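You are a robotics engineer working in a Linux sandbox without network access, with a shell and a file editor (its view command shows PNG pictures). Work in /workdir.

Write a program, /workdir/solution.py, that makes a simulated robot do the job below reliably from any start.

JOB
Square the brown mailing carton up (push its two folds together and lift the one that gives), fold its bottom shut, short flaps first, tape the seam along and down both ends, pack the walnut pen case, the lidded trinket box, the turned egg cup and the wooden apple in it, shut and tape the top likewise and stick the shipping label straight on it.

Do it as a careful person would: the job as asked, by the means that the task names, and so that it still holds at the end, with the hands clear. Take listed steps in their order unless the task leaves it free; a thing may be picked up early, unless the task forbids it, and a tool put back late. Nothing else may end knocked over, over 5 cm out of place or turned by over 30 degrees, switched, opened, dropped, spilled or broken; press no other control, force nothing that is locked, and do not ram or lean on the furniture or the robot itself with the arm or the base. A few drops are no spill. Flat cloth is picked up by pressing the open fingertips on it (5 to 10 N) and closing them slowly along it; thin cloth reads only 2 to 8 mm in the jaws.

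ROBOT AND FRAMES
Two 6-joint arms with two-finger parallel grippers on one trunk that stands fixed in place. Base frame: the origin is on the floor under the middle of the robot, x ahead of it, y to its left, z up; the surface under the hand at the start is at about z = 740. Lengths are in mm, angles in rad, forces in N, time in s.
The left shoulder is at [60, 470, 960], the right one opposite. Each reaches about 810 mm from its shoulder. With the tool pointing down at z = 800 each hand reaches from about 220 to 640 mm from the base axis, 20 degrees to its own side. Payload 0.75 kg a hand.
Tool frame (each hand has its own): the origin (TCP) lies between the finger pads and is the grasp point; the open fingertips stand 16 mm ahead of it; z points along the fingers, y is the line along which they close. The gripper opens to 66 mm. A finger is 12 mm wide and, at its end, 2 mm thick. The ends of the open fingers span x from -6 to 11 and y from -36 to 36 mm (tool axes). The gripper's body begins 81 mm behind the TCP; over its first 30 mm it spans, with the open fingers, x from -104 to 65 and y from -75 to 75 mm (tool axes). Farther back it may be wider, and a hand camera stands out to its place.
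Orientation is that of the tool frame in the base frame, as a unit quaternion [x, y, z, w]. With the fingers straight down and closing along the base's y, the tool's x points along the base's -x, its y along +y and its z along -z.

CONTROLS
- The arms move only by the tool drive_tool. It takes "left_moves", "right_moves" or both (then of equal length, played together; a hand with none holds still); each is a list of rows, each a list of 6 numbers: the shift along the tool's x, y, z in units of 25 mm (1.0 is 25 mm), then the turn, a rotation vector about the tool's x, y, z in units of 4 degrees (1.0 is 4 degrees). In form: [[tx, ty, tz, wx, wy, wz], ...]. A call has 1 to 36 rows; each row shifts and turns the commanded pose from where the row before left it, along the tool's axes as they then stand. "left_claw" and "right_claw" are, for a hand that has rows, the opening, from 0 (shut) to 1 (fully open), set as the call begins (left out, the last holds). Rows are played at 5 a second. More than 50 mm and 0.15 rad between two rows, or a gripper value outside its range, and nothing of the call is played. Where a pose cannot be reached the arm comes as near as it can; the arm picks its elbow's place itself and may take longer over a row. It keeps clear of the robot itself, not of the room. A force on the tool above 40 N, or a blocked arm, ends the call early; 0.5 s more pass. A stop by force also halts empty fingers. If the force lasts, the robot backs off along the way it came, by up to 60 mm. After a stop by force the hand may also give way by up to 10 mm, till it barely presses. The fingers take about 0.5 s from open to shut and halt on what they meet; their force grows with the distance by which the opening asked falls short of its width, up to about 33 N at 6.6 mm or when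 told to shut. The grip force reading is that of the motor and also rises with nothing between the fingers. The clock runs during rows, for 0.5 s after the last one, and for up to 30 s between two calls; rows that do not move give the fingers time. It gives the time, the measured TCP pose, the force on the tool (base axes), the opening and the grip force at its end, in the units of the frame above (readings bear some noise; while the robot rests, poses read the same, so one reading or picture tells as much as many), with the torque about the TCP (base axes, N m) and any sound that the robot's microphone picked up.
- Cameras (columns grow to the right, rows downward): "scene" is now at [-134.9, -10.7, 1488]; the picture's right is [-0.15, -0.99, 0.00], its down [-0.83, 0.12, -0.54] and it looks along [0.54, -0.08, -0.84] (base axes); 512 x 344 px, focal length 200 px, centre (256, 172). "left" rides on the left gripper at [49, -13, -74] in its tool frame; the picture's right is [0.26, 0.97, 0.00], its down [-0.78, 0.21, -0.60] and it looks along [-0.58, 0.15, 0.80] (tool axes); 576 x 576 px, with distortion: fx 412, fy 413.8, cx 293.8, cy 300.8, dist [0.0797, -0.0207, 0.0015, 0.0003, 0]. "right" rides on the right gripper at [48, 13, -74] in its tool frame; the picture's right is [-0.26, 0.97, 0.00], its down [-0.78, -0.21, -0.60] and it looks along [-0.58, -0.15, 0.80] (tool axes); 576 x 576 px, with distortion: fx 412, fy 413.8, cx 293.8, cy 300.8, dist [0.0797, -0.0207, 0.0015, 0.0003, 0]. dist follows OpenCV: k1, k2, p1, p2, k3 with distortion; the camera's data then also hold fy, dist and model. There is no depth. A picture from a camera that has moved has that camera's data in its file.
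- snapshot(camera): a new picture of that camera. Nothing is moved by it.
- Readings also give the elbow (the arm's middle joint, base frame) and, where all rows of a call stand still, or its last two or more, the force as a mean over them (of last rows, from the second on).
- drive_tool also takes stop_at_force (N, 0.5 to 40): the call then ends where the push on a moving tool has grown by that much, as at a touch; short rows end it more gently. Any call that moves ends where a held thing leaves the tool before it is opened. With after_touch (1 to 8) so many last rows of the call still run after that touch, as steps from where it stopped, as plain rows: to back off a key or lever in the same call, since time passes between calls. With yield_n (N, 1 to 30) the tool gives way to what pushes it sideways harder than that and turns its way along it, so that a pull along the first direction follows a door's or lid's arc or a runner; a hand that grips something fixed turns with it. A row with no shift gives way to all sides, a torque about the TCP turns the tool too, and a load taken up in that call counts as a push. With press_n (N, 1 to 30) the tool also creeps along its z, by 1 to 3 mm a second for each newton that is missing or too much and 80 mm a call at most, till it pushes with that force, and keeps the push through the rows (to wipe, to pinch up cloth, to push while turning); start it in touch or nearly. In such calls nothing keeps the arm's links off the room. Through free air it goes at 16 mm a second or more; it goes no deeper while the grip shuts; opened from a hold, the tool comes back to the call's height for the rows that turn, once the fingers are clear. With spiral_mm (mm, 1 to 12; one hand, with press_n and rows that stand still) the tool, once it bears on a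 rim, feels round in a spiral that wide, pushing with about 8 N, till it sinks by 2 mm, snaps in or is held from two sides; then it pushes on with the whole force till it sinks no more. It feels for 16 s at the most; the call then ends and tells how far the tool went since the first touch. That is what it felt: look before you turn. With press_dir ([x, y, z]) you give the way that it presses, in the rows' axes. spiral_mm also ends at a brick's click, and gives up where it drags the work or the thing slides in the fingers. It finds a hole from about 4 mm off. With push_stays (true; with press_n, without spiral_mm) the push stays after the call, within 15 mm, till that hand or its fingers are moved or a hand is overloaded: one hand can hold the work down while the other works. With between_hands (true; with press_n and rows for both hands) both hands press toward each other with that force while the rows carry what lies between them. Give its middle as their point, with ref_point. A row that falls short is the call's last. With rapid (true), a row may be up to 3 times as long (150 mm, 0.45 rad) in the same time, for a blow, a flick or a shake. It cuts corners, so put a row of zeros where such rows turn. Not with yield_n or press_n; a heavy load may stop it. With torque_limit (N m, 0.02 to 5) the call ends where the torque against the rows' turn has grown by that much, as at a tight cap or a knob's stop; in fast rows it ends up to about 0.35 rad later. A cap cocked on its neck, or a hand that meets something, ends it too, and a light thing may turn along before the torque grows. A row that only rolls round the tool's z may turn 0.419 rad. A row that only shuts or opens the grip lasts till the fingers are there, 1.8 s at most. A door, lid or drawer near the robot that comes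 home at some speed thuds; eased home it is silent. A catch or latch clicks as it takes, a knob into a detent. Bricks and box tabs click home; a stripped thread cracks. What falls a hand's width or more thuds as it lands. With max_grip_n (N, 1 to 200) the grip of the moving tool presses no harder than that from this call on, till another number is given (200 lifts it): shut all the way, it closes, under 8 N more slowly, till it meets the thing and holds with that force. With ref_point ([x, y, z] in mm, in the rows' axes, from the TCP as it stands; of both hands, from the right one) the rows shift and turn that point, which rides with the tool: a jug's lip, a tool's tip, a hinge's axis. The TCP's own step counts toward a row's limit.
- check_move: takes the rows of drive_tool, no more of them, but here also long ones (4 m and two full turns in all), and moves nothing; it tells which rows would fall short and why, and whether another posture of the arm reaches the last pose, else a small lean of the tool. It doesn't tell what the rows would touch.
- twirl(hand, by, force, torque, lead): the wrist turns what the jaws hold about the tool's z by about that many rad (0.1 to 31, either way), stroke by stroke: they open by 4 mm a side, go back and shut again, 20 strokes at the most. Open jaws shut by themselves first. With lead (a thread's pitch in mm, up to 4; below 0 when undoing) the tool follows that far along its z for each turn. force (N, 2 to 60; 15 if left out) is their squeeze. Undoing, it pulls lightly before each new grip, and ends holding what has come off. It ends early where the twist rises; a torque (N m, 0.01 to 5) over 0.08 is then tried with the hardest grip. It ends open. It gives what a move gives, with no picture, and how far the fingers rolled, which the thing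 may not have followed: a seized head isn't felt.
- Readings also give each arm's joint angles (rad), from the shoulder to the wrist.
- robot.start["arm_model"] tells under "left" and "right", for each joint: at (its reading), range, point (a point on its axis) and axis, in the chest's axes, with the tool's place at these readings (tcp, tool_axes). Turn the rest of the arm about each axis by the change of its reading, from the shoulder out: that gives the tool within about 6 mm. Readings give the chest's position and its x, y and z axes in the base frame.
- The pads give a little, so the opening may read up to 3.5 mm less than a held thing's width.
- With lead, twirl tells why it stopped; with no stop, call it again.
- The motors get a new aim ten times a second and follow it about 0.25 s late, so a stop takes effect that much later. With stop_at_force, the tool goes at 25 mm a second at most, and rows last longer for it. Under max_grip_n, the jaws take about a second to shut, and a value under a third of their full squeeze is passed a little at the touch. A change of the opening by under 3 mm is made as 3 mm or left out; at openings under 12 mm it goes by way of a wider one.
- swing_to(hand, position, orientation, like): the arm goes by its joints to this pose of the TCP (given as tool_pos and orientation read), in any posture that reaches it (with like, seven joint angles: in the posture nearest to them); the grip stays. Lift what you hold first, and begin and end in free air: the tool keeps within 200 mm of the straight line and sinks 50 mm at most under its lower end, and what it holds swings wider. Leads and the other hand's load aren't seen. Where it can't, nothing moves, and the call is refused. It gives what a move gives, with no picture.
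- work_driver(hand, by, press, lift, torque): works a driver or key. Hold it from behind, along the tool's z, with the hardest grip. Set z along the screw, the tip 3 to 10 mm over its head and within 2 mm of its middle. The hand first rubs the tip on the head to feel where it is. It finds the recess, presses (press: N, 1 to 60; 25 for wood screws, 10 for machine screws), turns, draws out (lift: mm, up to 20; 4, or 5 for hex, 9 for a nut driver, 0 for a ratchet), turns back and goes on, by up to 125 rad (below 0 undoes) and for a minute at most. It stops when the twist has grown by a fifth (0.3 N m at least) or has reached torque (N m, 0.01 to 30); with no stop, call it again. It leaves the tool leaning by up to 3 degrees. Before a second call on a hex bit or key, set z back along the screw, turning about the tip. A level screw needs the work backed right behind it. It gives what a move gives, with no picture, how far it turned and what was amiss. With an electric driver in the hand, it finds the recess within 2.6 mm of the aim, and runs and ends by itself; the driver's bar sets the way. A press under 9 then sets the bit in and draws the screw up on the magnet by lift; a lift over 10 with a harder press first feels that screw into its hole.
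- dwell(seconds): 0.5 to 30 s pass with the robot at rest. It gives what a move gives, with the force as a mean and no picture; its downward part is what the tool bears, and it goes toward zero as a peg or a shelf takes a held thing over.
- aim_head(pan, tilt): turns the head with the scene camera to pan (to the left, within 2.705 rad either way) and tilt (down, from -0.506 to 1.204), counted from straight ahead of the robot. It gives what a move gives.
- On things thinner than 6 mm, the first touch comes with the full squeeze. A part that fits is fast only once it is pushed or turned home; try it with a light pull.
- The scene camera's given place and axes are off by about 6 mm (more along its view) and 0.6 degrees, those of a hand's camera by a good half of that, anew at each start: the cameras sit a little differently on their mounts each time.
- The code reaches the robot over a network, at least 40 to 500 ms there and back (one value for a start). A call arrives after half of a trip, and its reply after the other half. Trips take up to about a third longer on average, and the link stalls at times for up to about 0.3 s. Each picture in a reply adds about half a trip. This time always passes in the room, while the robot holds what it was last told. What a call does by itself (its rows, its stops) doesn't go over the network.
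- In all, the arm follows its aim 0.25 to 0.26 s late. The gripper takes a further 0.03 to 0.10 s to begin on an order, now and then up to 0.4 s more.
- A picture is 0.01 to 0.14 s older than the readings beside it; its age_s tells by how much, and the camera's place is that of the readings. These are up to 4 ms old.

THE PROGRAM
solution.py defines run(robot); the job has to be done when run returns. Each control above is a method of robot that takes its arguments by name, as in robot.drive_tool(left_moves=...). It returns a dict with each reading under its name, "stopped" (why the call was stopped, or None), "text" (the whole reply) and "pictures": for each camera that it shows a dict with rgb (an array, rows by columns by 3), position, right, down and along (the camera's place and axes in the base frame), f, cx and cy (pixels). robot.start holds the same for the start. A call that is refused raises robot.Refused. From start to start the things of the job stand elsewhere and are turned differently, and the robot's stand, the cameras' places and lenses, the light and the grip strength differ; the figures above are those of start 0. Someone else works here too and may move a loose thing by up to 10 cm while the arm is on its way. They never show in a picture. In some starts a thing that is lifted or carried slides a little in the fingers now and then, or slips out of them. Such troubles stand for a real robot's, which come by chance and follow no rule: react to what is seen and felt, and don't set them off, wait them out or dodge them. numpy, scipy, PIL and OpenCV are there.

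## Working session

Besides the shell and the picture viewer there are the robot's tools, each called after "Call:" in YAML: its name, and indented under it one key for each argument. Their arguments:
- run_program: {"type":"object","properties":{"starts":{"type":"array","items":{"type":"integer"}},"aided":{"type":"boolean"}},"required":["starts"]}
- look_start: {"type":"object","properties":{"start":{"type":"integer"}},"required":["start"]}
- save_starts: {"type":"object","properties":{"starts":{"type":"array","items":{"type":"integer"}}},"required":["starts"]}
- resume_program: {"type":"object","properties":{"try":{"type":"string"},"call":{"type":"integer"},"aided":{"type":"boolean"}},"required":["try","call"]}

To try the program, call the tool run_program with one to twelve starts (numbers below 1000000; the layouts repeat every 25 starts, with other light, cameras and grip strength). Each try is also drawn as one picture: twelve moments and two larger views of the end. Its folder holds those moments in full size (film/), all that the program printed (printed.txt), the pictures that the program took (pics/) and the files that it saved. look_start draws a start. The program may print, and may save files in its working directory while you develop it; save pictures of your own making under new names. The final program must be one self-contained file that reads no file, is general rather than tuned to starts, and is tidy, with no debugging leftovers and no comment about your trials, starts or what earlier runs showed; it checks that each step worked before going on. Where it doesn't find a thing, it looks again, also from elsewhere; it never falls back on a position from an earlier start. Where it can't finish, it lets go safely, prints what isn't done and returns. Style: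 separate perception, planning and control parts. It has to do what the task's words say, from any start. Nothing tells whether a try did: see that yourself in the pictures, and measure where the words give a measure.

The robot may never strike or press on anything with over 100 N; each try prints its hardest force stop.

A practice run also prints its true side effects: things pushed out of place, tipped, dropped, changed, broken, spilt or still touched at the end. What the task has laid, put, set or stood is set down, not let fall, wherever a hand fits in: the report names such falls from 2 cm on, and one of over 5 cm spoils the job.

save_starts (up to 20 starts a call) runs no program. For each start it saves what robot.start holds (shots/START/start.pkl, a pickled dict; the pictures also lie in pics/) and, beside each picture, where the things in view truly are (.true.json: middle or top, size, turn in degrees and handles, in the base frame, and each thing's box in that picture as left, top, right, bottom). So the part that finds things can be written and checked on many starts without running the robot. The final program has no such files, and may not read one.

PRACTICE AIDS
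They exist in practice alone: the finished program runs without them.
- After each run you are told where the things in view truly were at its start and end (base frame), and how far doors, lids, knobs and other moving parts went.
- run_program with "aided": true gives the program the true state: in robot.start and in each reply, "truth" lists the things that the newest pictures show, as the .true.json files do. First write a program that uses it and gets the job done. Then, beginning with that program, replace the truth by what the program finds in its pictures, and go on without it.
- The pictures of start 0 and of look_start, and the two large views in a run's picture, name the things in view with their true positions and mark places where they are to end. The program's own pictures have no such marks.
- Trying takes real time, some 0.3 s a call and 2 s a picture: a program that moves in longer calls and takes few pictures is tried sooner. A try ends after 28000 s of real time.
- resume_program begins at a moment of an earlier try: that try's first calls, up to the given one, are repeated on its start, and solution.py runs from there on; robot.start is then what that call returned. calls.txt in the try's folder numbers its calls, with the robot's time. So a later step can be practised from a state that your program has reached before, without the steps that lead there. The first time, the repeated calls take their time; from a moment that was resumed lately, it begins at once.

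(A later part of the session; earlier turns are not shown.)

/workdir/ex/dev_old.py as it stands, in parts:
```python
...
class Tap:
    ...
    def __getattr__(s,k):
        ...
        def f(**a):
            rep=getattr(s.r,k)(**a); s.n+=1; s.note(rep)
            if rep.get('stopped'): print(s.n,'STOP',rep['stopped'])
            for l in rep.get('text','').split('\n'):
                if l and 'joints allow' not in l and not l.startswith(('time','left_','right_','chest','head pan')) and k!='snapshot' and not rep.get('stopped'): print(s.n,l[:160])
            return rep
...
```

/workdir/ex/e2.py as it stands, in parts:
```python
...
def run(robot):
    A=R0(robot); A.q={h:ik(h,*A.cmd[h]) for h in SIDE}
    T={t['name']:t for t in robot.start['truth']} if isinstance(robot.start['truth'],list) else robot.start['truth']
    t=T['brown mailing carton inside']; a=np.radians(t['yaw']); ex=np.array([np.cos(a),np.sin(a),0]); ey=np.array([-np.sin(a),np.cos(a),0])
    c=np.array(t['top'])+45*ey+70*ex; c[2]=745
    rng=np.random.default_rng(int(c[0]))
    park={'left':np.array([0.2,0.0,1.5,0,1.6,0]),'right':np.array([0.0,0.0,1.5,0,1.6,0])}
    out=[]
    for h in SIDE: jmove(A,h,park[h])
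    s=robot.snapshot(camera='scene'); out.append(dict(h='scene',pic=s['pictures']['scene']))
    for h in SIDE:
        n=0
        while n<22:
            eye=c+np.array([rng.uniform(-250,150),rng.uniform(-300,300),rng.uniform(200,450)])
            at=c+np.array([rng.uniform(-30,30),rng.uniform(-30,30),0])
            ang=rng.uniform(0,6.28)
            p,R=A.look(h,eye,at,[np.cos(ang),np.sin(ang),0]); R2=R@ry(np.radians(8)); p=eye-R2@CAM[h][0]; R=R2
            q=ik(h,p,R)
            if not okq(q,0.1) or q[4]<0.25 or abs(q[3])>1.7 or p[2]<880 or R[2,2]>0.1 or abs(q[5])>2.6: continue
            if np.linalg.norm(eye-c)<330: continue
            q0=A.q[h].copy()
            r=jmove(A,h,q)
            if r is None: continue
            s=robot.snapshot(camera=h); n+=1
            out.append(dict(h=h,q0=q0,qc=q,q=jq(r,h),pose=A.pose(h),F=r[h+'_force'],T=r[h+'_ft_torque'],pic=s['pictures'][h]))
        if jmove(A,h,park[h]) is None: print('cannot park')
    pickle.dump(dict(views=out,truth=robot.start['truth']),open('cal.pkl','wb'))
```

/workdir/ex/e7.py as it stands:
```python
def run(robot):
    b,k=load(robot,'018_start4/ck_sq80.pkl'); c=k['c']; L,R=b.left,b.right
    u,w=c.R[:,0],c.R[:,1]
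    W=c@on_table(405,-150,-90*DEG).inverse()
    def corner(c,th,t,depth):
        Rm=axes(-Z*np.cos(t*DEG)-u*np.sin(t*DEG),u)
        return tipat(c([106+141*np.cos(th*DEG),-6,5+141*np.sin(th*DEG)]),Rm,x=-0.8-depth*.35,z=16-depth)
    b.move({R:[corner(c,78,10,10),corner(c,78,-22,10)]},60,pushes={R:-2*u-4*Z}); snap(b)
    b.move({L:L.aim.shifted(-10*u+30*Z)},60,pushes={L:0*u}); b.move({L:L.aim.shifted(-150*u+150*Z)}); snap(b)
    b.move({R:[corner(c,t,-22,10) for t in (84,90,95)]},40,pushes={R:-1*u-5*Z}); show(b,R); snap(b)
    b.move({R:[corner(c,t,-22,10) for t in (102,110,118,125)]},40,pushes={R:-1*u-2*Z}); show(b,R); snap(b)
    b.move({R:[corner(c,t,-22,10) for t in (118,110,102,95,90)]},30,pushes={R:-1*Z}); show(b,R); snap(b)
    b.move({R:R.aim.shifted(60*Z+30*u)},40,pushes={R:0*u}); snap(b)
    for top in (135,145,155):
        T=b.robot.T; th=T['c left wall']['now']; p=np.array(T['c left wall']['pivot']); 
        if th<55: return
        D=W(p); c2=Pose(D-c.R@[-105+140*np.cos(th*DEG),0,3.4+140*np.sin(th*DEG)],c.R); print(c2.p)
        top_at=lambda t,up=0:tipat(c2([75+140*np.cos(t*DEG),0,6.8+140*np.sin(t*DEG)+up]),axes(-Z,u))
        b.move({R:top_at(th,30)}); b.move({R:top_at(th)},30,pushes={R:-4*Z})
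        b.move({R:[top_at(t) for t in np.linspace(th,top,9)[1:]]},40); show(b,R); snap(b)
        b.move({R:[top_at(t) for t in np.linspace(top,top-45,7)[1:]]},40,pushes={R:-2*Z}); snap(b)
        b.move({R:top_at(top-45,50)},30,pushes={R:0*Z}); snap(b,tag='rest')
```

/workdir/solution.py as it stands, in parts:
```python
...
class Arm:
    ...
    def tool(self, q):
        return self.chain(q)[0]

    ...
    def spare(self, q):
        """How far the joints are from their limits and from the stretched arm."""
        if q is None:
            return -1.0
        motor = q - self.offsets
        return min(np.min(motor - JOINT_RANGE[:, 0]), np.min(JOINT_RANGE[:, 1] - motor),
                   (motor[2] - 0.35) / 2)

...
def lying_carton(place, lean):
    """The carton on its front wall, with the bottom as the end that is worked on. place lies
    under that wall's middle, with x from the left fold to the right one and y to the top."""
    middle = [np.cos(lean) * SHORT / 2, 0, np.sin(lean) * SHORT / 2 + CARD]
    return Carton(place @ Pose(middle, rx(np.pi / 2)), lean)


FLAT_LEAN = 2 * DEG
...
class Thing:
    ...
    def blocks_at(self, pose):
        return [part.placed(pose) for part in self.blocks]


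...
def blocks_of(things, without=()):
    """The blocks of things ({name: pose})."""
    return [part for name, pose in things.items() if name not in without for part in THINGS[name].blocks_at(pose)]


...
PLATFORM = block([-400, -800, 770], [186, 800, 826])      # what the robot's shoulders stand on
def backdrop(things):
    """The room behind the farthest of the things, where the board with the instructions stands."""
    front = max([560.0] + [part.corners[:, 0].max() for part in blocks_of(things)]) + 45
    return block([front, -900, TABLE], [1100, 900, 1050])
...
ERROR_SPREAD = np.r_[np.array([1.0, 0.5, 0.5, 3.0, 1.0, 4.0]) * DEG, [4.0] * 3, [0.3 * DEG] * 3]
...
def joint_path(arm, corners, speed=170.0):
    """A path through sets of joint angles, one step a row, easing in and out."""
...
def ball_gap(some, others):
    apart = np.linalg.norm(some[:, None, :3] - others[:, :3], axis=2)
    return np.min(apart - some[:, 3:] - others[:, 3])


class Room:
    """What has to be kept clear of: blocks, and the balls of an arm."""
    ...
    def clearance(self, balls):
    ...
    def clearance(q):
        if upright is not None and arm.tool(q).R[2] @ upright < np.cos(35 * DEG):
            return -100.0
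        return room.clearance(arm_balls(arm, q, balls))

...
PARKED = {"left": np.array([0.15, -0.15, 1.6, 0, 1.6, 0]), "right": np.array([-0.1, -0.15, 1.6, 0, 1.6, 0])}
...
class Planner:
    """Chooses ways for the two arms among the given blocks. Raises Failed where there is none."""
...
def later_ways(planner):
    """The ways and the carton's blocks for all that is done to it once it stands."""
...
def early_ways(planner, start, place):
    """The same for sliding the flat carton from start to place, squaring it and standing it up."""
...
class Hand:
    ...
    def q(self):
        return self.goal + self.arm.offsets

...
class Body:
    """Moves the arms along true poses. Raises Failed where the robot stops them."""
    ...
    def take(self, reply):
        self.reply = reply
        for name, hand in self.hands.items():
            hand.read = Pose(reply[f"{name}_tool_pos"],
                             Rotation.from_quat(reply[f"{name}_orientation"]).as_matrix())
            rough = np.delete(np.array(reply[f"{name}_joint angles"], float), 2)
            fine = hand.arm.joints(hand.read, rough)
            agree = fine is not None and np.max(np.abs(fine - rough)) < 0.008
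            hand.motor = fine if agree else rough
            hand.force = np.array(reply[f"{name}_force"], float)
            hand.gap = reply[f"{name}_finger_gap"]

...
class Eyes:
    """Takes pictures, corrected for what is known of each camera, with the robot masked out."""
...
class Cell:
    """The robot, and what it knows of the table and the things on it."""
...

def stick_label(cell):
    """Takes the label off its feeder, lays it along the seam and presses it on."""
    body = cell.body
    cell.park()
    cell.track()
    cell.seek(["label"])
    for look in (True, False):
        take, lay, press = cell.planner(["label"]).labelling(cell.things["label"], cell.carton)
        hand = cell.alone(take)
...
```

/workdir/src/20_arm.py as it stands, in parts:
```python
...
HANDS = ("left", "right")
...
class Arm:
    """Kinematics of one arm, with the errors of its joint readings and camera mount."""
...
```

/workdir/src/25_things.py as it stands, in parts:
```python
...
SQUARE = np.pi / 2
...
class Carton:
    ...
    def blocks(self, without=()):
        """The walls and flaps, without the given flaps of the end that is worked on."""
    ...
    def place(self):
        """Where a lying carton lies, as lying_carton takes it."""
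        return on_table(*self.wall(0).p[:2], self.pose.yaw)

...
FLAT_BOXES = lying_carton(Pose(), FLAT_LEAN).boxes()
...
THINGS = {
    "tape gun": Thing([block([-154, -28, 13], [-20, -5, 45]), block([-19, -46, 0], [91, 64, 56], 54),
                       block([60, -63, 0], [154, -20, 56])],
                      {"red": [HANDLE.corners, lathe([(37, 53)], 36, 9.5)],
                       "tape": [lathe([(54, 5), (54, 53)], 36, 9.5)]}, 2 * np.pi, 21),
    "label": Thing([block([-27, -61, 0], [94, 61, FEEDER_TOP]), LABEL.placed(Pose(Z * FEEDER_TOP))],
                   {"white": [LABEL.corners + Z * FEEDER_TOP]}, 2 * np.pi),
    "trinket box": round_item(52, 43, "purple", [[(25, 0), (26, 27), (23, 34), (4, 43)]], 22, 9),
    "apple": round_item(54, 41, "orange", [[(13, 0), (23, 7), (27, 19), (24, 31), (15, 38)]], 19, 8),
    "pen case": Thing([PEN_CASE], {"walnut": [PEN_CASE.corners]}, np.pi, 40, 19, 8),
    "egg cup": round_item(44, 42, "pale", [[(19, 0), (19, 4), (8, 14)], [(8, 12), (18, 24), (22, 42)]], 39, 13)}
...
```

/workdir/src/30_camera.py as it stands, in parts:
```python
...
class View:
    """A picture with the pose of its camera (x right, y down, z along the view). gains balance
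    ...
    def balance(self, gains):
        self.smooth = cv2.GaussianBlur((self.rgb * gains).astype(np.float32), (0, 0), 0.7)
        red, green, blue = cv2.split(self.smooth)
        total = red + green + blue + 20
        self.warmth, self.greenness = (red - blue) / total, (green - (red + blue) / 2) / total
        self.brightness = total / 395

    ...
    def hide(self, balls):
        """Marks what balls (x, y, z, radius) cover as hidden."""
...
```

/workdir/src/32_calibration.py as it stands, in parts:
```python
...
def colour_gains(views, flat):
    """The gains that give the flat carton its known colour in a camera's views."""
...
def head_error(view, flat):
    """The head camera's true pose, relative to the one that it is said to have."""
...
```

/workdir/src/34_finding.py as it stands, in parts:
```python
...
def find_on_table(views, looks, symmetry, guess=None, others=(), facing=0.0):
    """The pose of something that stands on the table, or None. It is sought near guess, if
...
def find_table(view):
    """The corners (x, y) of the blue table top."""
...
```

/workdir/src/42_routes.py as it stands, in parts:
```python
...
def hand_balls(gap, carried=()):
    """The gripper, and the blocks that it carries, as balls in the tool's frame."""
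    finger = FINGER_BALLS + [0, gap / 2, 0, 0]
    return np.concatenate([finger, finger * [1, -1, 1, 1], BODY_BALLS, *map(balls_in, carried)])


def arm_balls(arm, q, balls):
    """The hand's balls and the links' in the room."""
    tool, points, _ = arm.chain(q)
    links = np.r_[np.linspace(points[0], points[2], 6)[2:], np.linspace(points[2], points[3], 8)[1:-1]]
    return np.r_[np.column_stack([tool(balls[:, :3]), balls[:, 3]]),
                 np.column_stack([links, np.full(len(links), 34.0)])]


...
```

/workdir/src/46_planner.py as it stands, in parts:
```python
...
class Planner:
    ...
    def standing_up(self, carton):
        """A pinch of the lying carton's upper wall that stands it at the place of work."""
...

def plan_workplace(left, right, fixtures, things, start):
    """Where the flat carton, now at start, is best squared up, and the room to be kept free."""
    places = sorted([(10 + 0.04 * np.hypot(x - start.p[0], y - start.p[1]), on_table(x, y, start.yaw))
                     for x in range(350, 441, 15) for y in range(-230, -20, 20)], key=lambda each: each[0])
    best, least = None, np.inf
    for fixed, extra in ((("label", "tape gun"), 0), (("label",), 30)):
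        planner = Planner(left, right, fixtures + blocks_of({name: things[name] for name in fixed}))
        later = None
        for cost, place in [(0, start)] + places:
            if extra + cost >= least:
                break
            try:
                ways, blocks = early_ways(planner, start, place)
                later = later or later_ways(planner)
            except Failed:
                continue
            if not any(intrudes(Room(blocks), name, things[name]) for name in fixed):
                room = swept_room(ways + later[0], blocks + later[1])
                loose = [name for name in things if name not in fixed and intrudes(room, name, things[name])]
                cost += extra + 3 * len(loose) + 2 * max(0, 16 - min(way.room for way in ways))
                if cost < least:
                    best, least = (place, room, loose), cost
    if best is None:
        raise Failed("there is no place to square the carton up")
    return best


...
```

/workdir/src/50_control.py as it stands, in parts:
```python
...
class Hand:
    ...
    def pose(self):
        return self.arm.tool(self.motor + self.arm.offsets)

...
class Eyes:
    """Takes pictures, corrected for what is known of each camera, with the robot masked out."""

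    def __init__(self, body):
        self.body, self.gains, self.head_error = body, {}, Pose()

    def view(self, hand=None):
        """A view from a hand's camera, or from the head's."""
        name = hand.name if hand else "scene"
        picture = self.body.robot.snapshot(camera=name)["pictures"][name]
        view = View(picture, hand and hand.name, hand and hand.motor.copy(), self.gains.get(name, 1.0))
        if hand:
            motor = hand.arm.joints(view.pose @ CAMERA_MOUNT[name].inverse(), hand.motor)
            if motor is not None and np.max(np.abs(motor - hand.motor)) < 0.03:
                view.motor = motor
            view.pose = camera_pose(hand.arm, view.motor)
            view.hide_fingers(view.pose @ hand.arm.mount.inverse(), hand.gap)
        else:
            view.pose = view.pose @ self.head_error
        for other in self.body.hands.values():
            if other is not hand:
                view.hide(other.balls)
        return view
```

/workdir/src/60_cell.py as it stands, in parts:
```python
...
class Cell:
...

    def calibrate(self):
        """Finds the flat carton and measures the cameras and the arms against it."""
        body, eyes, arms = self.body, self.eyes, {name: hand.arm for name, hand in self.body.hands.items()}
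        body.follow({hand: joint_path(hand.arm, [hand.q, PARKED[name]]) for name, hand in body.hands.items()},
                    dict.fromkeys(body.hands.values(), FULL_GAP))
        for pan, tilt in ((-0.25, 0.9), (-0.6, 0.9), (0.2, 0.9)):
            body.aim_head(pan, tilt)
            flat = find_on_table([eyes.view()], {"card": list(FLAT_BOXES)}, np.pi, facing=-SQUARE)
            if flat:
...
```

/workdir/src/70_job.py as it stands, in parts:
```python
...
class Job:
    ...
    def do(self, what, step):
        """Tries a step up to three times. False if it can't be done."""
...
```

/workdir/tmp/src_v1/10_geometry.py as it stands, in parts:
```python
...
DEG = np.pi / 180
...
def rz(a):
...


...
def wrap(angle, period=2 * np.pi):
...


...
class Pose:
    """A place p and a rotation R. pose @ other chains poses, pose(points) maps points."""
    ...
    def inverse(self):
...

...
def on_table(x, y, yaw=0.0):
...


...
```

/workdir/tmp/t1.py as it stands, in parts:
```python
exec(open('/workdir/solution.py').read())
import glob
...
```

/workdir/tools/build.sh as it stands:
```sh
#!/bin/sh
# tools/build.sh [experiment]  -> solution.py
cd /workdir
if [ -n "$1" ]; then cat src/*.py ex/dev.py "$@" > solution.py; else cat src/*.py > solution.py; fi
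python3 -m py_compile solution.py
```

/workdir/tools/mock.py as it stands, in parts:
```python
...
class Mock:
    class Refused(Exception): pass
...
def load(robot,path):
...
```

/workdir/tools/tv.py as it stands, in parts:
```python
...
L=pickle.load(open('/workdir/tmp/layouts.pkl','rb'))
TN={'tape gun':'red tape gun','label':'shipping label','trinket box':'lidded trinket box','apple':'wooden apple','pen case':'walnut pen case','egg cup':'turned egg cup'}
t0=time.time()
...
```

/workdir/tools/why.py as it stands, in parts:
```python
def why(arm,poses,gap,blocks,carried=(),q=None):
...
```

```bash
cd /workdir && cat > ex/dev.py <<'E'


# ---------------------------------------------------------------- development harness
import pickle, os, sys, json, time, glob, traceback
np.set_printoptions(precision=1, suppress=True, linewidth=220)
DEV = dict(src=None, call=0, stop=None, last=None, quiet=False)
class _P(pickle.Pickler):
    def persistent_id(s, o):
        if isinstance(o, Tap): return 'TAP'
        return o.__name__ if isinstance(o, type) and globals().get(o.__name__) is o else None
class _U(pickle.Unpickler):
    def persistent_load(s, n): return globals()[n]
def dump(o, path):
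    with open(path, 'wb') as f: _P(f).dump(o)
def undump(path): return _U(open(path, 'rb')).load()
def rundir(k): return glob.glob('/workdir/runs/%03d_*' % int(k))[0]
def chain(k):
    """[(folder, first own call, last call used)] from the oldest on"""
    out, upto = [], 10 ** 9
    while k is not None:
        d = rundir(k); m = json.load(open(d + '/parent.json')); out.insert(0, (d, m['call'], upto)); k, upto = m['src'], min(upto, m['call'])
    return out
def records(k):
    R = {}
    for d, a, b in chain(k):
        with open(d + '/rec.pkl', 'rb') as f:
            while True:
                try: r = pickle.load(f)
                except Exception: break
                if r[0] <= b: R[r[0]] = r[1:]
    return R
def packed(rep):
    rep = dict(rep)
    if rep.get('pictures'): rep['pictures'] = {k: dict(p, rgb=cv2.imencode('.png', np.asarray(p['rgb']), [cv2.IMWRITE_PNG_COMPRESSION, 1])[1]) for k, p in rep['pictures'].items()}
    return rep
def unpacked(rep):
    rep = dict(rep)
    if rep.get('pictures'): rep['pictures'] = {k: dict(p, rgb=cv2.imdecode(p['rgb'], 1)) for k, p in rep['pictures'].items()}
    return rep
class Ended(BaseException): pass
LOGF = None
def log(*a):
    global LOGF
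    if DEV['quiet']: return
    LOGF = LOGF or open('log.txt', 'w')
    print(TAP.n, *a, file=LOGF, flush=True)
class Tap:
    def __init__(s, robot, rec):
        s.r, s.rec, s.n, s.T, s.t, s.W = robot, rec, 0, {}, 0, Pose(); s.Refused = robot.Refused
        s.start = unpacked(rec[0][2]) if rec else robot.start; s.f = open('rec.pkl', 'wb'); s.note(s.start); s.warned = 0
        if not rec: pickle.dump((0, 'start', {}, packed(s.start)), s.f)
    def note(s, rep):
        s.t = rep.get('time', s.t)
        for t in rep.get('truth') or []: s.T[t['name'].replace('brown mailing carton', 'c').strip()] = dict(t, n=s.n)
    def __getattr__(s, k):
        if k.startswith('__'): raise AttributeError(k)
        def f(**a):
            if s.n < DEV['call']:
                s.n += 1; name, args, rep = s.rec[s.n]
                same = name == k and set(args) == set(a) and all(np.shape(a[x]) == np.shape(args[x]) and (isinstance(a[x], str) or np.allclose(a[x], args[x], atol=.02)) for x in a)
                if not same:
                    print('REPLAY DIVERGES at', s.n, name, k); raise Ended
                if isinstance(rep, str): raise s.Refused(rep)
                rep = unpacked(rep)
            else:
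                if DEV['stop'] and s.n >= DEV['stop']: raise Ended
                try: rep = getattr(s.r, k)(**a)
                except s.Refused as e:
                    s.n += DEV.get('refused_counts', 1); log('REFUSED', k, e); pickle.dump((s.n, k, a, str(e)), s.f); raise
                s.n += 1; pickle.dump((s.n, k, a, packed(rep)), s.f); s.f.flush()
            s.note(rep)
            if rep.get('stopped'): log('STOP', rep['stopped'])
            elif k != 'snapshot':
                for l in rep.get('text', '').split('\n'):
                    if l and 'joints allow' not in l and not l.startswith(('time', 'left_', 'right_', 'chest', 'head pan')): log('TEXT', l[:160])
            else: log('snap', a['camera'], angles())
            return rep
        return f
def angles():
    return ' '.join('%s=%.0f' % (''.join(w[0] for w in k.split()[1:]), t['now']) for k, t in sorted(TAP.T.items()) if 'now' in t and k[:2] == 'c ' and t['n'] == TAP.n)
def where():
    f, out = sys._getframe(2), []
    while f and len(out) < 2:
        if f.f_code.co_name not in ('follow', 'move', 'press', 'w', 'travel', 'go', 'alone', '<listcomp>', '<dictcomp>', '<genexpr>', '<lambda>'): out.append('%s:%d' % (f.f_code.co_name, f.f_lineno))
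        f = f.f_back
    return '<'.join(out)
def wrap_(cls, name, after):
    old = getattr(cls, name) if cls else globals()[name]
    def w(*a, **k):
        t = time.process_time()
        try: r = old(*a, **k)
        except Failed as e:
            after(e, time.process_time() - t, *a, **k); raise
        after(r, time.process_time() - t, *a, **k); return r
    setattr(cls, name, w) if cls else globals().__setitem__(name, w)
def _follow(r, t, b, paths, *a, **k):
    log('t%.0f' % TAP.t, where(), *['| %s %s lag %s F %s push %s gap %.1f' % (h.name[0], h.pose(h.point), h.lag, np.round(h.force).astype(int), h.push, h.gap) for h in paths])
TRUE = {'tape gun': 'red tape gun', 'label': 'shipping label', 'trinket box': 'lidded trinket box', 'apple': 'wooden apple', 'pen case': 'walnut pen case', 'egg cup': 'turned egg cup'}
def _sight(r, t, c, name, view, *a, **k):
    T = TAP.T.get(TRUE[name]); P = c.things.get(name); e = ''
    if T and P and r is True:
        Q = TAP.W @ Pose(T['centre'], rz((T['yaw'] + 90 * (name == 'label')) * DEG)); s = THINGS[name].symmetry
        e = 'err %s %.1f age %d' % ((P.p - Q.p)[:2], wrap(P.yaw - Q.yaw, s) / DEG if s else 0, TAP.n - T['n'])
    log('SIGHT', name, view.hand, r, P and P.p[:2], P and round(P.yaw / DEG), e, '%.1fs' % t)
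def carton_error(c):
    mine = np.array([b.pose.p for b in c.blocks()[::3]]); e = []
    for k in ('c', 'c right wall', 'c back wall', 'c left wall'):
        T = TAP.T.get(k)
        if T and T['n'] >= TAP.n - 3:
            d = mine - TAP.W(T['centre']); e.append(d[np.linalg.norm(d, axis=1).argmin()])
    T = TAP.T.get('c')
    return 'err %s spread %.1f yaw %.1f' % (np.mean(e, 0), np.abs(e - np.mean(e, 0)).max(), wrap(c.pose.yaw - TAP.W.yaw - T['yaw'] * DEG, np.pi) / DEG) if e and T else ''
def _track(r, t, c, *h, **k):
    if isinstance(r, Failed): return log('TRACK FAILED', where())
    log('TRACK', where(), r.pose.p, 'yaw %.1f lean %.1f' % (r.pose.yaw / DEG, r.lean / DEG), np.round(r.flaps[0] / DEG), carton_error(r), '%.1fs' % t)
def _cal(r, t, c):
    if isinstance(r, Failed): return
    T = TAP.T.get('c')
    if T: TAP.W = c.carton.place @ on_table(*T['centre'][:2], T['yaw'] * DEG).inverse()
    log('CAL', c.carton.place.p, c.carton.pose.yaw / DEG, 'W', TAP.W([400, -150, 740]) - [400, -150, 740], TAP.W.yaw / DEG, c.eyes.head_error.p, c.table.tolist(), '%.1fs' % t)
    for h in c.body.hands.values(): log('CAL', h.name, h.arm.errors[:6] / DEG, h.arm.errors[6:9])
wrap_(Body, 'follow', _follow); wrap_(Cell, 'sight', _sight); wrap_(Cell, 'track', _track); wrap_(Cell, 'calibrate', _cal)
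wrap_(None, 'calibrate', lambda r, t, *a: log('CALMISS', np.round(r[1], 1).tolist()))
wrap_(None, 'plan_workplace', lambda r, t, *a: log('WORKPLACE', r if isinstance(r, Failed) else (r[0].p, r[2]), '%.1fs' % t))
wrap_(Planner, 'way', lambda r, t, p, what, *a, **k: where().count('ways:') or not what or log('WAY', what, r if isinstance(r, Failed) else 'room %.0f cost %.0f %s' % (r.room, r.cost, r.arm.name)))
wrap_(Planner, 'moving', lambda r, t, *a, **k: log('MOVING', r and [(w.arm.name, round(w.room), w.detail.p[:2], round(np.arccos(-w[1].R[2, 2]) / DEG)) for w in r], '%.1fs' % t))
_print = print
def print(*a, **k):
    _print(*a, **k)
    if 'file' not in k and 'TAP' in globals():
        log('PRINT', *a)
        if sys.exc_info()[0]: log('  at', ' > '.join('%s:%d' % (f.name, f.lineno) for f in traceback.extract_tb(sys.exc_info()[2]) if f.name != 'w'))
def run(robot):
    global TAP, JOB
    rec = records(DEV['src']) if DEV['src'] else None
    json.dump(dict(src=DEV['src'], call=DEV['call']), open('parent.json', 'w'))
    TAP = Tap(robot, rec); first = 0
    cks = sorted((int(f.split('_')[-1][:-4]), f) for d, a, b in (chain(DEV['src']) if rec else []) for f in glob.glob(d + '/ck_*.pkl') if a <= int(f.split('_')[-1][:-4]) <= min(b, DEV.get('frm', DEV['call'])))
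    if cks:
        TAP.n = cks[-1][0]; what, JOB, TAP.T, TAP.W, TAP.t = undump(cks[-1][1]); first = [w for w, _ in JOB.steps()].index(what)
    else: JOB = Job(TAP)
    steps = JOB.steps()
    try:
        for i in range(first, len(steps)):
            what, step = steps[i]
            if TAP.n >= DEV['call']: dump((what, JOB, TAP.T, TAP.W, TAP.t), 'ck_%02d_%04d.pkl' % (i, TAP.n))
            log('STEP', i, what, 't%.0f' % TAP.t)
            if not JOB.do(what, step):
                print('Not done from', what, 'call', TAP.n); return
            if what == DEV['last']: break
    except Ended: pass
    print('ended at call', TAP.n)
E
cat > tools/guns.py <<'E'
import glob,pickle
for f in sorted(glob.glob('/workdir/src/*.py')): exec(open(f).read())
L=pickle.load(open('/workdir/tmp/layouts.pkl','rb')); out={}
TRUE = {'tape gun': 'red tape gun', 'label': 'shipping label', 'trinket box': 'lidded trinket box', 'apple': 'wooden apple', 'pen case': 'walnut pen case', 'egg cup': 'turned egg cup'}
for s in range(25):
    c,yaw,T=L[s]; st=pickle.load(open(f'/workdir/shots/{s}/start.pkl','rb')); v=View(st['pictures']['scene']); flat=on_table(*c[:2],yaw)
    for h in HANDS: v.hide(arm_balls(Arm(h),np.delete(st[h+'_joint angles'],2),hand_balls(66)))
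    try: v.balance(colour_gains([v],flat))
    except Exception as e: print('gain',e)
    th={}
    for n,k in TRUE.items():
        if k in T: th[n]=on_table(*T[k]['centre'][:2],(T[k]['yaw']+90*(n=='label'))*DEG)
        else:
            v.hidden[:]=0
            p=find_on_table([v],THINGS[n].looks,THINGS[n].symmetry,None,list(flat(FLAT_BOXES))); print(s,n,'missing',p and (p.p.round(),round(p.yaw/DEG)))
            if p: th[n]=p
    try: tb=find_table(v)
    except Exception as e: tb=None; print(e)
    out[s]=dict(flat=(*c[:2],yaw),things={n:(*p.p[:2],p.yaw) for n,p in th.items()},table=tb,q={h:np.delete(st[h+'_joint angles'],2) for h in HANDS})
    print(s,c[:2],round(yaw/DEG),'gun',np.round(out[s]['things'].get('tape gun',0),2),tb.round().astype(int).tolist())
pickle.dump(out,open('/workdir/tmp/lay2.pkl','wb'))
E
python3 tools/guns.py
```

```text
0 tape gun missing (array([ 541., -560.,  740.]), 10)
0 [ 449.78385042 -189.01782178] -115 gun [ 5.4116e+02 -5.6040e+02  1.7000e-01] [[252, -752], [892, -752], [892, 152], [252, 152]]
1 [ 393.10954559 -179.69685106] -66 gun [ 4.77e+02 -5.33e+02 -3.00e-02] [[244, -680], [892, -680], [892, 192], [244, 192]]
2 tape gun missing (array([ 439., -513.,  740.]), 0)
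2 [427.25677632 -62.40368101] -106 gun [ 439.28 -513.3    -0.  ] [[244, -672], [892, -672], [892, 208], [244, 208]]
3 tape gun missing (array([ 457., -438.,  740.]), 28)
3 [ 356.35788682 -111.18356709] -61 gun [ 457.35 -437.74    0.49] [[212, -624], [892, -624], [892, 248], [212, 248]]
4 [ 405. -150.] -90 gun [ 4.34e+02 -5.26e+02  1.70e-01] [[260, 200], [260, -680], [892, -680], [892, 200]]
5 [ 400.97258722 -196.57047735] -92 gun [ 3.82e+02 -5.87e+02  2.10e-01] [[204, 152], [204, -720], [892, -720], [892, 152]]
6 [ 405. -150.] -90 gun [ 4.34e+02 -5.26e+02  1.70e-01] [[232, 206], [244, -675], [892, -666], [880, 215]]
7 tape gun missing (array([ 453., -582.,  740.]), 6)
7 [ 392.89038226 -261.13904132] -94 gun [ 4.5251e+02 -5.8203e+02  1.0000e-01] [[180, 104], [180, -760], [884, -760], [884, 104]]
8 tape gun missing (array([ 418., -488.,  740.]), 14)
8 [ 381.03371402 -165.84327329] -73 gun [ 4.1815e+02 -4.8835e+02  2.5000e-01] [[236, -672], [740, -672], [740, 200], [236, 200]]
9 tape gun missing (array([ 491., -519.,  740.]), 19)
9 [ 352.82876141 -176.92200842] -95 gun [ 4.9142e+02 -5.1854e+02  3.3000e-01] [[244, 208], [244, -680], [892, -680], [892, 208]]
10 [ 373.31634889 -148.185832  ] -80 gun [ 4.54e+02 -4.83e+02  3.30e-01] [[244, 192], [244, -688], [892, -688], [892, 192]]
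11 [ 410.5483359  -291.34943305] -71 gun [ 4.82e+02 -6.58e+02  1.90e-01] [[248, -799], [882, -807], [895, 104], [260, 113]]
12 tape gun missing (array([ 554., -485.,  740.]), 1)
12 [403.5483359  -98.34943305] -71 gun [ 5.5409e+02 -4.8451e+02  1.0000e-02] [[292, -640], [892, -640], [892, 248], [292, 248]]
13 [ 434.89038226 -127.13904132] -94 gun [ 4.70e+02 -4.67e+02  1.70e-01] [[228, -696], [820, -696], [820, 192], [228, 192]]
14 tape gun missing (array([ 547., -491.,  740.]), 1)
14 [ 406.93832906 -146.35511803] -93 gun [ 5.4663e+02 -4.9091e+02  2.0000e-02] [[284, -664], [892, -664], [892, 192], [284, 192]]
15 tape gun missing (array([ 491., -454.,  740.]), 11)
15 [ 389.31634889 -118.814168  ] -100 gun [ 4.9072e+02 -4.5424e+02  1.9000e-01] [[244, 248], [244, -632], [892, -632], [892, 248]]
16 tape gun missing (array([ 435., -645.,  740.]), 10)
16 [ 405. -250.] -90 gun [ 4.3503e+02 -6.4543e+02  1.7000e-01] [[244, -808], [892, -808], [892, 80], [244, 80]]
17 tape gun missing (array([ 503., -579.,  740.]), 10)
17 [ 424.93832906 -131.35511803] -93 gun [ 5.0301e+02 -5.7934e+02  1.7000e-01] [[243, -705], [892, -713], [902, 188], [253, 195]]
18 tape gun missing (array([ 417., -487.,  740.]), 9)
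18 [ 371.79754323 -153.90576475] -108 gun [ 4.1740e+02 -4.8717e+02  1.7000e-01] [[220, -640], [892, -640], [892, 248], [220, 248]]
19 [468.56206309 -25.73721046] -82 gun [ 4.74e+02 -3.78e+02  2.40e-01] [[244, 304], [244, -584], [844, -584], [844, 304]]
20 tape gun missing (array([ 445., -543.,  740.]), 10)
20 [ 405. -150.] -90 gun [ 4.4539e+02 -5.4300e+02  1.8000e-01] [[252, 200], [252, -704], [892, -704], [892, 200]]
21 [ 389.66457682 -125.48412045] -97 gun [ 5.22e+02 -4.99e+02  1.60e-01] [[236, -680], [828, -680], [828, 200], [236, 200]]
22 [ 318.99314628 -112.21464171] -89 gun [ 4.11e+02 -4.36e+02  3.70e-01] [[228, 240], [228, -648], [892, -648], [892, 240]]
23 [ 400.17322326 -139.58640479] -101 gun [ 4.34e+02 -4.84e+02  1.00e-01] [[252, 200], [252, -680], [844, -680], [844, 200]]
24 tape gun missing (array([ 437., -529.,  740.]), 10)
24 [ 405. -150.] -90 gun [ 4.3657e+02 -5.2889e+02  1.7000e-01] [[244, -680], [892, -680], [892, 200], [244, 200]]
```

```bash
cd /workdir && cat > tools/mock.py <<'E'
"""kinematic stand-in with perfect perception: mock.py [-v] layouts..  checks planning, rows and unplanned collisions"""
import sys,pickle,glob,time,traceback,os
exec(compile(''.join(open(f).read() for f in sorted(glob.glob('/workdir/src/*.py'))),'/workdir/solution.py','exec'))
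np.set_printoptions(precision=1, suppress=True, linewidth=220)
V='-v' in sys.argv; L=pickle.load(open('/workdir/tmp/lay2.pkl','rb')); LAST=os.environ.get('LAST'); JIT=int(os.environ.get('JIT',0))
class Mock:
    class Refused(Exception): pass
    def __init__(s,lay):
        s.q=dict(lay['q']); s.gap={h:66. for h in HANDS}; s.A={h:Arm(h) for h in HANDS}; s.t=s.n=s.pics=0; s.start=s.rep(); s.cpu=time.process_time(); s.most=0
    def rep(s):
        r=dict(stopped=None,text='',time=s.t)
        for h in HANDS:
            P=s.A[h].tool(s.q[h]); r[h+'_tool_pos']=P.p; r[h+'_orientation']=Rotation.from_matrix(P.R).as_quat(); r[h+'_joint angles']=np.insert(s.q[h],2,0); r[h+'_finger_gap']=s.gap[h]; r[h+'_force']=[0,0,0]
        return r
    def drive_tool(s,**a):
        n=set(); s.n+=1
        for h in HANDS:
            if h+'_moves' not in a: continue
            assert 1<=len(a[h+'_moves'])<=36; n.add(len(a[h+'_moves'])); hand=s.cell.body.hands[h]; s.q[h]=hand.goal.copy()
            if h+'_claw' in a:
                s.gap[h]=a[h+'_claw']*66
                if s.gap[h]==0:
                    f=sys._getframe(1); names=[]
                    while f: names.append(f.f_code.co_name); name=f.f_locals.get('name') if f.f_code.co_name=='grip_on' else locals().get('name'); f=f.f_back
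                    if 'claw' in names: s.gap[h]=THINGS[name].width-1 if 'grip_on' in names else 0 if 'stick_label' in names else 3
            for r in a[h+'_moves']: assert np.linalg.norm(r[:3])<=2 and np.linalg.norm(r[3:])*4*DEG<=.15
        assert len(n)==1; s.t+=.2*n.pop()+.5
        return s.rep()
    def swing_to(s,hand,position,orientation,like): s.q[hand]=np.delete(like,2); s.t+=3; s.n+=1; return s.rep()
    def aim_head(s,**k): return s.rep()
    def dwell(s,**k): return s.rep()
def where():
    f,out=sys._getframe(2),[]
    while f and len(out)<2:
        if f.f_code.co_name not in('follow','move','press','travel','go','alone','trace','<lambda>','<dictcomp>'): out.append('%s:%d'%(f.f_code.co_name,f.f_lineno))
        f=f.f_back
    return '<'.join(out)
_follow=Body.follow; SEEN=set()
def follow(b,paths,claws=None,*a,**k):
    cell=b.robot.cell; n=max(map(len,paths.values())); w=where()
    for i in range(0,n,2):
        B={h:arm_balls(h.arm,paths[h][min(i,len(paths[h])-1)] if h in paths else h.q,hand_balls((claws or {}).get(h,h.gap) or h.gap,h.carried)) for h in b.hands.values()}
        hits=[('arms',ball_gap(*B.values())+4)]
        for h in paths:
            hits+=[(h.name+' '+nm,Room(THINGS[nm].blocks_at(p)).clearance(B[h])+3) for nm,p in cell.things.items() if not(nm=='label' and 'stick' in w)]+[(h.name+' fixture',Room(cell.fixtures).clearance(B[h])+3),(h.name+' limit',100*(h.arm.spare(paths[h][min(i,len(paths[h])-1)])+.01))]
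        for nm,c in hits:
            if c<0 and (nm,w) not in SEEN: SEEN.add((nm,w)); print('   HIT',nm,round(c),w)
    return _follow(b,paths,claws,*a,**k)
Body.follow=follow
def calibrate_(c):
    body=c.body; lay=body.robot.lay; flat=lay['F']
    body.follow({hand: joint_path(hand.arm, [hand.q, PARKED[name]]) for name, hand in body.hands.items()})
    if JIT:
        for h in body.hands.values(): h.arm.errors=np.clip(RNG.normal(size=12),-1.8,1.8)*ERROR_SPREAD
    c.carton,c.table=lying_carton(flat,FLAT_LEAN),lay['table']
def sight(c,name,view,anywhere=False):
    c.things.setdefault(name,c.body.robot.lay['T'][name]); return True
def track(c,*h,flaps=(),expected=None):
    c.body.robot.pics+=1+len(h); c.carton=expected or c.carton; return c.carton
Cell.calibrate,Cell.sight,Cell.track=calibrate_,sight,track
def view(e,h=None): e.body.robot.pics+=1
Eyes.view=view; taped_share=lambda *a:1
if os.path.exists('/workdir/tools/mock_more.py'): exec(open('/workdir/tools/mock_more.py').read())
_mv=Planner.moving
def mv(p,*a,**k):
    t=time.process_time(); r=_mv(p,*a,**k)
    if V: print('   moving',r and [(w.arm.name, round(w.room), w.detail.p[:2].round().tolist(), round(np.arccos(-w[1].R[2, 2]) / DEG)) for w in r], '%.1fs' % (time.process_time()-t))
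    return r
Planner.moving=mv
_pw=plan_workplace
def plan_workplace(*a):
    t=time.process_time(); r=_pw(*a); print('   workplace',r[0].p[:2],'' if r[0] is not a[-1] else 'as is',r[2],'%.0fs'%(time.process_time()-t)); return r
for s in [int(a) for a in sys.argv[1:] if a[0]!='-'] or range(25):
    RNG=np.random.default_rng(s+100*JIT); lay=dict(L[s]); J=lambda v:on_table(*(np.array(v)+(JIT>0)*RNG.normal(size=3)*[2,2,.01]))
    lay['F']=J(lay['flat']); lay['T']={n:J(v) for n,v in lay['things'].items()}; m=Mock(lay); m.lay=lay; job=Job(m); m.cell=job.cell; SEEN.clear(); t0=time.process_time(); print('LAYOUT',s,flush=True)
    for what,step in job.steps():
        t=time.process_time()
        try: step()
        except Failed as e:
            print('  FAILED',what,':',e,'@',' > '.join('%s:%d'%(f.name,f.lineno) for f in traceback.extract_tb(sys.exc_info()[2])[1:]),flush=True); break
        if V: print('  ',what,'calls',m.n,'t%.0f cpu %.0f'%(m.t,time.process_time()-t),flush=True)
        if what==LAST: break
    else: print('  OK calls',m.n,'pics',m.pics,'t %.0f cpu %.0f'%(m.t,time.process_time()-t0),flush=True)
E
tools/build.sh; export OMP_NUM_THREADS=1 OPENBLAS_NUM_THREADS=1; time python3 tools/mock.py -v 4
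```

```text
LAYOUT 4
   look round calls 1 t3 cpu 0
  FAILED make room : there is no place to square the carton up @ make_room:2431 > plan_workplace:72 > plan_workplace:1486
real	0m0.950s
user	0m0.902s
sys	0m0.048s
```

```bash
cd /workdir && cat > tmp/t1.py <<'E'
import sys,pickle,glob,time,traceback,os
exec(compile(''.join(open(f).read() for f in sorted(glob.glob('/workdir/src/*.py'))),'/workdir/solution.py','exec'))
np.set_printoptions(precision=1, suppress=True, linewidth=220)
L=pickle.load(open('/workdir/tmp/lay2.pkl','rb')); lay=L[4]; T={n:on_table(*v) for n,v in lay['things'].items()}; start=on_table(*lay['flat'])
P=Planner(Arm('left'),Arm('right'),[PLATFORM,backdrop(T)]+blocks_of({n:T[n] for n in('label',)}))
_w=Planner.way
def way(p,what,*a,**k):
    try: r=_w(p,what,*a,**k); print(what,round(r.room),r.cost); return r
    except Failed as e: print('FAIL',e); raise
Planner.way=way
for f in (lambda:early_ways(P,start,start),lambda:later_ways(P)):
    try: f()
    except Failed: pass
E
python3 tmp/t1.py; cat tools/why.py
```

```text
stop the left fold 46 0
lift the right fold 56 0
FAIL there is no room or reach to stand the carton up
tip the carton over 24 0.0
tip the carton over 28 0.0
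stand the carton up 16 0
spread the flaps 27 0.0
spread the flaps 31 0.0
raise the flaps 25 4.5
raise the flaps 21 4.5
fold the near short flap 14 5.0
fold the far short flap 8 0.0
pinch the long flap 12 3.0
tape the seam 23 10.799999999999999
def why(arm,poses,gap,blocks,carried=(),q=None):
    out=[]
    for P in poses:
        q=arm.joints(P,q)
        if q is None: out.append('far'); continue
        B=arm_balls(arm,q,hand_balls(gap,carried)); d=np.array([[Room([b]).clearance(x[None]) for x in B] for b in blocks]); i,j=np.unravel_index(d.argmin(),d.shape)
        out.append('q%s sp%.0f blk%d ball%d %.0f low%.0f'%(np.round(q,1),200*arm.spare(q),i,j,d[i,j],(B[18:,2]-B[18:,3]).min()-TABLE))
    print('\n'.join(out))
```

```bash
cd /workdir && cat >> tmp/t1.py <<'E'
exec(open('tools/why.py').read())
def way(p,what,arms,options,gap,parts=(),carried=(),**k):
    for o in options: print(what,o[0]); why(arms[0],o[1],gap,p.blocks+list(parts),carried)
Planner.way=way
P.standing_up(lying_carton(start@Pose([-30,0,0]),SQUARE))
E
python3 tmp/t1.py | tail -34; cat ex/e13.py; grep -n "def stand_up" -A32 ex/dev_old.py
```

```text
fold the near short flap 14 5.0
fold the far short flap 8 0.0
pinch the long flap 12 3.0
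tape the seam 23 10.799999999999999
stand the carton up 0
q[ 1.5  0.3  2.1 -1.3  1.1 -2.4] sp139 blk0 ball14 37 low127
q[ 1.4  0.5  2.1 -1.5  1.2 -2.2] sp151 blk0 ball18 19 low102
q[ 1.3  0.7  2.  -1.8  1.5 -2. ] sp109 blk0 ball36 19 low65
q[ 1.3  0.5  2.  -1.8  1.4 -2.1] sp136 blk0 ball36 64 low110
q[ 1.3  0.3  2.  -1.7  1.2 -2.4] sp132 blk0 ball23 105 low163
q[ 1.2  0.2  2.  -1.5  1.  -2.8] sp57 blk0 ball23 147 low211
q[ 1.1  0.2  1.8 -1.2  0.9  3.1] sp-0 blk0 ball23 186 low251
q[ 1.1  0.2  1.6 -0.8  0.9  2.6] sp92 blk0 ball37 212 low281
q[ 1.   0.3  1.4 -0.5  1.   2.2] sp107 blk0 ball37 207 low293
q[ 1.   0.4  1.2 -0.3  1.2  2. ] sp83 blk0 ball37 198 low284
q[ 0.9  0.6  0.9 -0.1  1.5  1.8] sp54 blk0 ball37 183 low269
q[ 0.9  0.9  0.4 -0.   1.8  1.7] sp6 blk0 ball37 151 low237
q[0.9 0.9 0.7 0.  1.6 1.7] sp31 blk3 ball1 142 low236
far
stand the carton up 0
q[ 1.5  0.3  2.1 -1.3  1.1  0.8] sp175 blk0 ball5 37 low127
q[ 1.4  0.5  2.1 -1.5  1.2  0.9] sp151 blk0 ball27 19 low102
q[ 1.3  0.7  2.  -1.8  1.5  1.1] sp109 blk0 ball36 19 low65
q[ 1.3  0.5  2.  -1.8  1.4  1. ] sp136 blk0 ball36 64 low110
q[ 1.3  0.3  2.  -1.7  1.2  0.7] sp170 blk0 ball22 105 low163
q[ 1.2  0.2  2.  -1.5  1.   0.4] sp161 blk0 ball22 146 low210
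q[ 1.1  0.2  1.8 -1.2  0.9 -0.1] sp147 blk0 ball22 184 low250
q[ 1.1  0.2  1.6 -0.8  0.9 -0.5] sp128 blk0 ball37 212 low280
q[ 1.   0.3  1.4 -0.5  1.  -0.9] sp107 blk0 ball37 207 low293
q[ 1.   0.4  1.2 -0.3  1.2 -1.1] sp83 blk0 ball37 198 low284
q[ 0.9  0.6  0.9 -0.1  1.5 -1.3] sp54 blk0 ball37 183 low269
q[ 0.9  0.9  0.4 -0.   1.8 -1.4] sp6 blk0 ball37 151 low237
q[ 0.9  0.9  0.7 -0.   1.6 -1.4] sp31 blk3 ball10 141 low236
far
def run(robot):
    b,k=load(robot,'030_start4/ck_square.pkl'); c=k['c']; L,R=b.left,b.right
    route(b,L,PARK['left'],c)
    P1=Pose([365,-90,TABLE+121.5],rz(np.pi)); local=c.placed(Pose()); corners=local.boxes().reshape(-1,3)
    path=carry_path(c.pose,P1,corners,45)
    def cands():
        for sg in (1,-1):
            G=local.hinge(2)@Pose([0,-CARD/2,-3],axes(-Z,sg*X))
            g=path[0]@G; ax=unit(np.cross(Z,g.R[:,2]))
            yield sg,0,[g.backed(d).turned(ax*t*DEG,g.backed(d)([0,0,16])) for d,t in ((105,30),(50,18))]+[P@G for P in path]+[(P1@G).backed(100)]
    way=best(b,R,cands(),56)
    route(b,R,way[0],c,gap=56); way=way[1:]; b.move({R:way[:2]},80); b.settle(R); show(b,R); b.claw(R,0); show(b,R)
    b.move({R:way[2]},60); see(b,c); b.move({R:way[3:-2]},120); see(b,c.placed(path[-2])); b.move({R:way[-2].shifted(2*Z)},40); b.settle(R); c=see(b,c.placed(P1))
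    b.claw(R,30); b.move({R:way[-1]},80); c=see(b,c); save('stand',b,c=c)
    for kk in (3,1):
        A=[-15,0,20,40,60,80,90,100,110,120,130,138]; rr=[55,52,48,44,40,36,35,35.5,37,40,45,50]
        others=[p for i,p in enumerate(c.blocks()) if i!=3*kk+1]
        def cands():
            for lean,az in [(0,0)]+list(itertools.product((12,24),range(0,360,45))):
                for roll in range(0,360,30):
                    w=flap_stroke(c,kk,A,rr,leaning(lean,az,roll)); yield (lean,az,roll),lean*.05,[w[0].shifted(30*Z)]+w
        way=best(b,R,cands(),0,others,cap=15)
        route(b,R,way[0],c,gap=0); b.move({R:way[1:8]},60); see(b,c); b.move({R:way[8:]},30); show(b,R); see(b,c); b.robot.dwell(seconds=4)
        b.move({R:[way[7],way[7].shifted(60*Z)]},60); c=see(b,c)
    b.robot.dwell(seconds=20); c=see(b,c); save('short',b,c=c)
200:def stand_up(b,c,P1,k=2):
201-    R=b.right; local=c.placed(Pose()); path=carry_path(c.pose,P1,local.boxes().reshape(-1,3),45)
202-    def cands():
203-        for sg in (1,-1):
204-            G=local.hinge(k)@Pose([0,0,-3],axes(-Z,sg*X)); g=path[0]@G; ax=unit(np.cross(Z,g.R[:,2]))
205-            yield sg,0,[g.backed(d).turned(ax*t*DEG,g.backed(d)([0,0,16])) for d,t in ((105,30),(50,18))]+[P@G for P in path]+[(P1@G).backed(100)]
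206-    way=best(b,R,cands(),56)
207-    route(b,R,way[0],c,gap=56); b.move({R:way[1:3]},80); b.settle(R); b.claw(R,0)
208-    b.move({R:way[3]},60); b.move({R:way[4:-2]},120); b.move({R:way[-2].shifted(2*Z)},40); b.settle(R)
209-    b.claw(R,30); b.move({R:way[-1]},80); return see(b,c.placed(P1))
210-def face_way(c,k,A,rr,lean0,lean1,side,sg,s=0,end=0):
211-    H=c.hinge(k,end); out=[]
212-    for a,r in zip(A,rr):
213-        R=H.R@ry(side*DEG)@rx(np.clip(85-a,lean1,lean0)*DEG)@axes(-Z,sg*Y); out+=flap_stroke(c,k,[a],[r],R,s,end)
214-    return out
215-def closed_way(c,k,A,rr,leans,sg,s=0,end=0):
216-    H=c.hinge(k,end); return [flap_stroke(c,k,[a],[r],H.R@rx(l*DEG)@axes(-Z,sg*X),s,end)[0] for a,r,l in zip(A,rr,leans)]
217-def lag(b,h,tag=''):
218-    q=h.arm.joints(h.sent,h.motor); T=np.array(b.reply[h.name+'_ft_torque'])
219-    tq=h.arm.torques(h.motor,h.force,h.read.p)+h.arm.chain(h.motor)[2]@T
220-    print(b.robot.n,tag,h.name[0],'err',h.pose.p-h.aim.p,'F',h.force,'read-sent deg',np.round((h.motor-q)/DEG,2).tolist(),'tq',np.round(tq,2).tolist(),'sense',h.sense)
221-
222-def shift_standing(b,c,P1,k=2):
223-    R=b.right; local=c.placed(Pose()); path=carry_path(c.pose,P1,local.boxes().reshape(-1,3),12,5)
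224-    def cands():
225-        for sg in (1,-1):
226-            G=local.hinge(k)@Pose([0,0,-3],axes(-Z,sg*X)); yield sg,0,[(path[0]@G).backed(105)]+[P@G for P in path]+[(P1@G).backed(105)]
227-    way=best(b,R,cands(),36)
228-    route(b,R,way[0],c,gap=36); b.move({R:way[1]},80); b.settle(R); b.claw(R,0)
229-    b.move({R:way[2]},60); b.move({R:way[3:-2]},120); b.move({R:way[-2].shifted(2*Z)},40); b.settle(R)
230-    b.claw(R,30); b.move({R:way[-1]},80); return see(b,c.placed(P1))
231-
232-def open_way(c,k,A,rr,leans,sg,s=0,gap=66,side=0):
```

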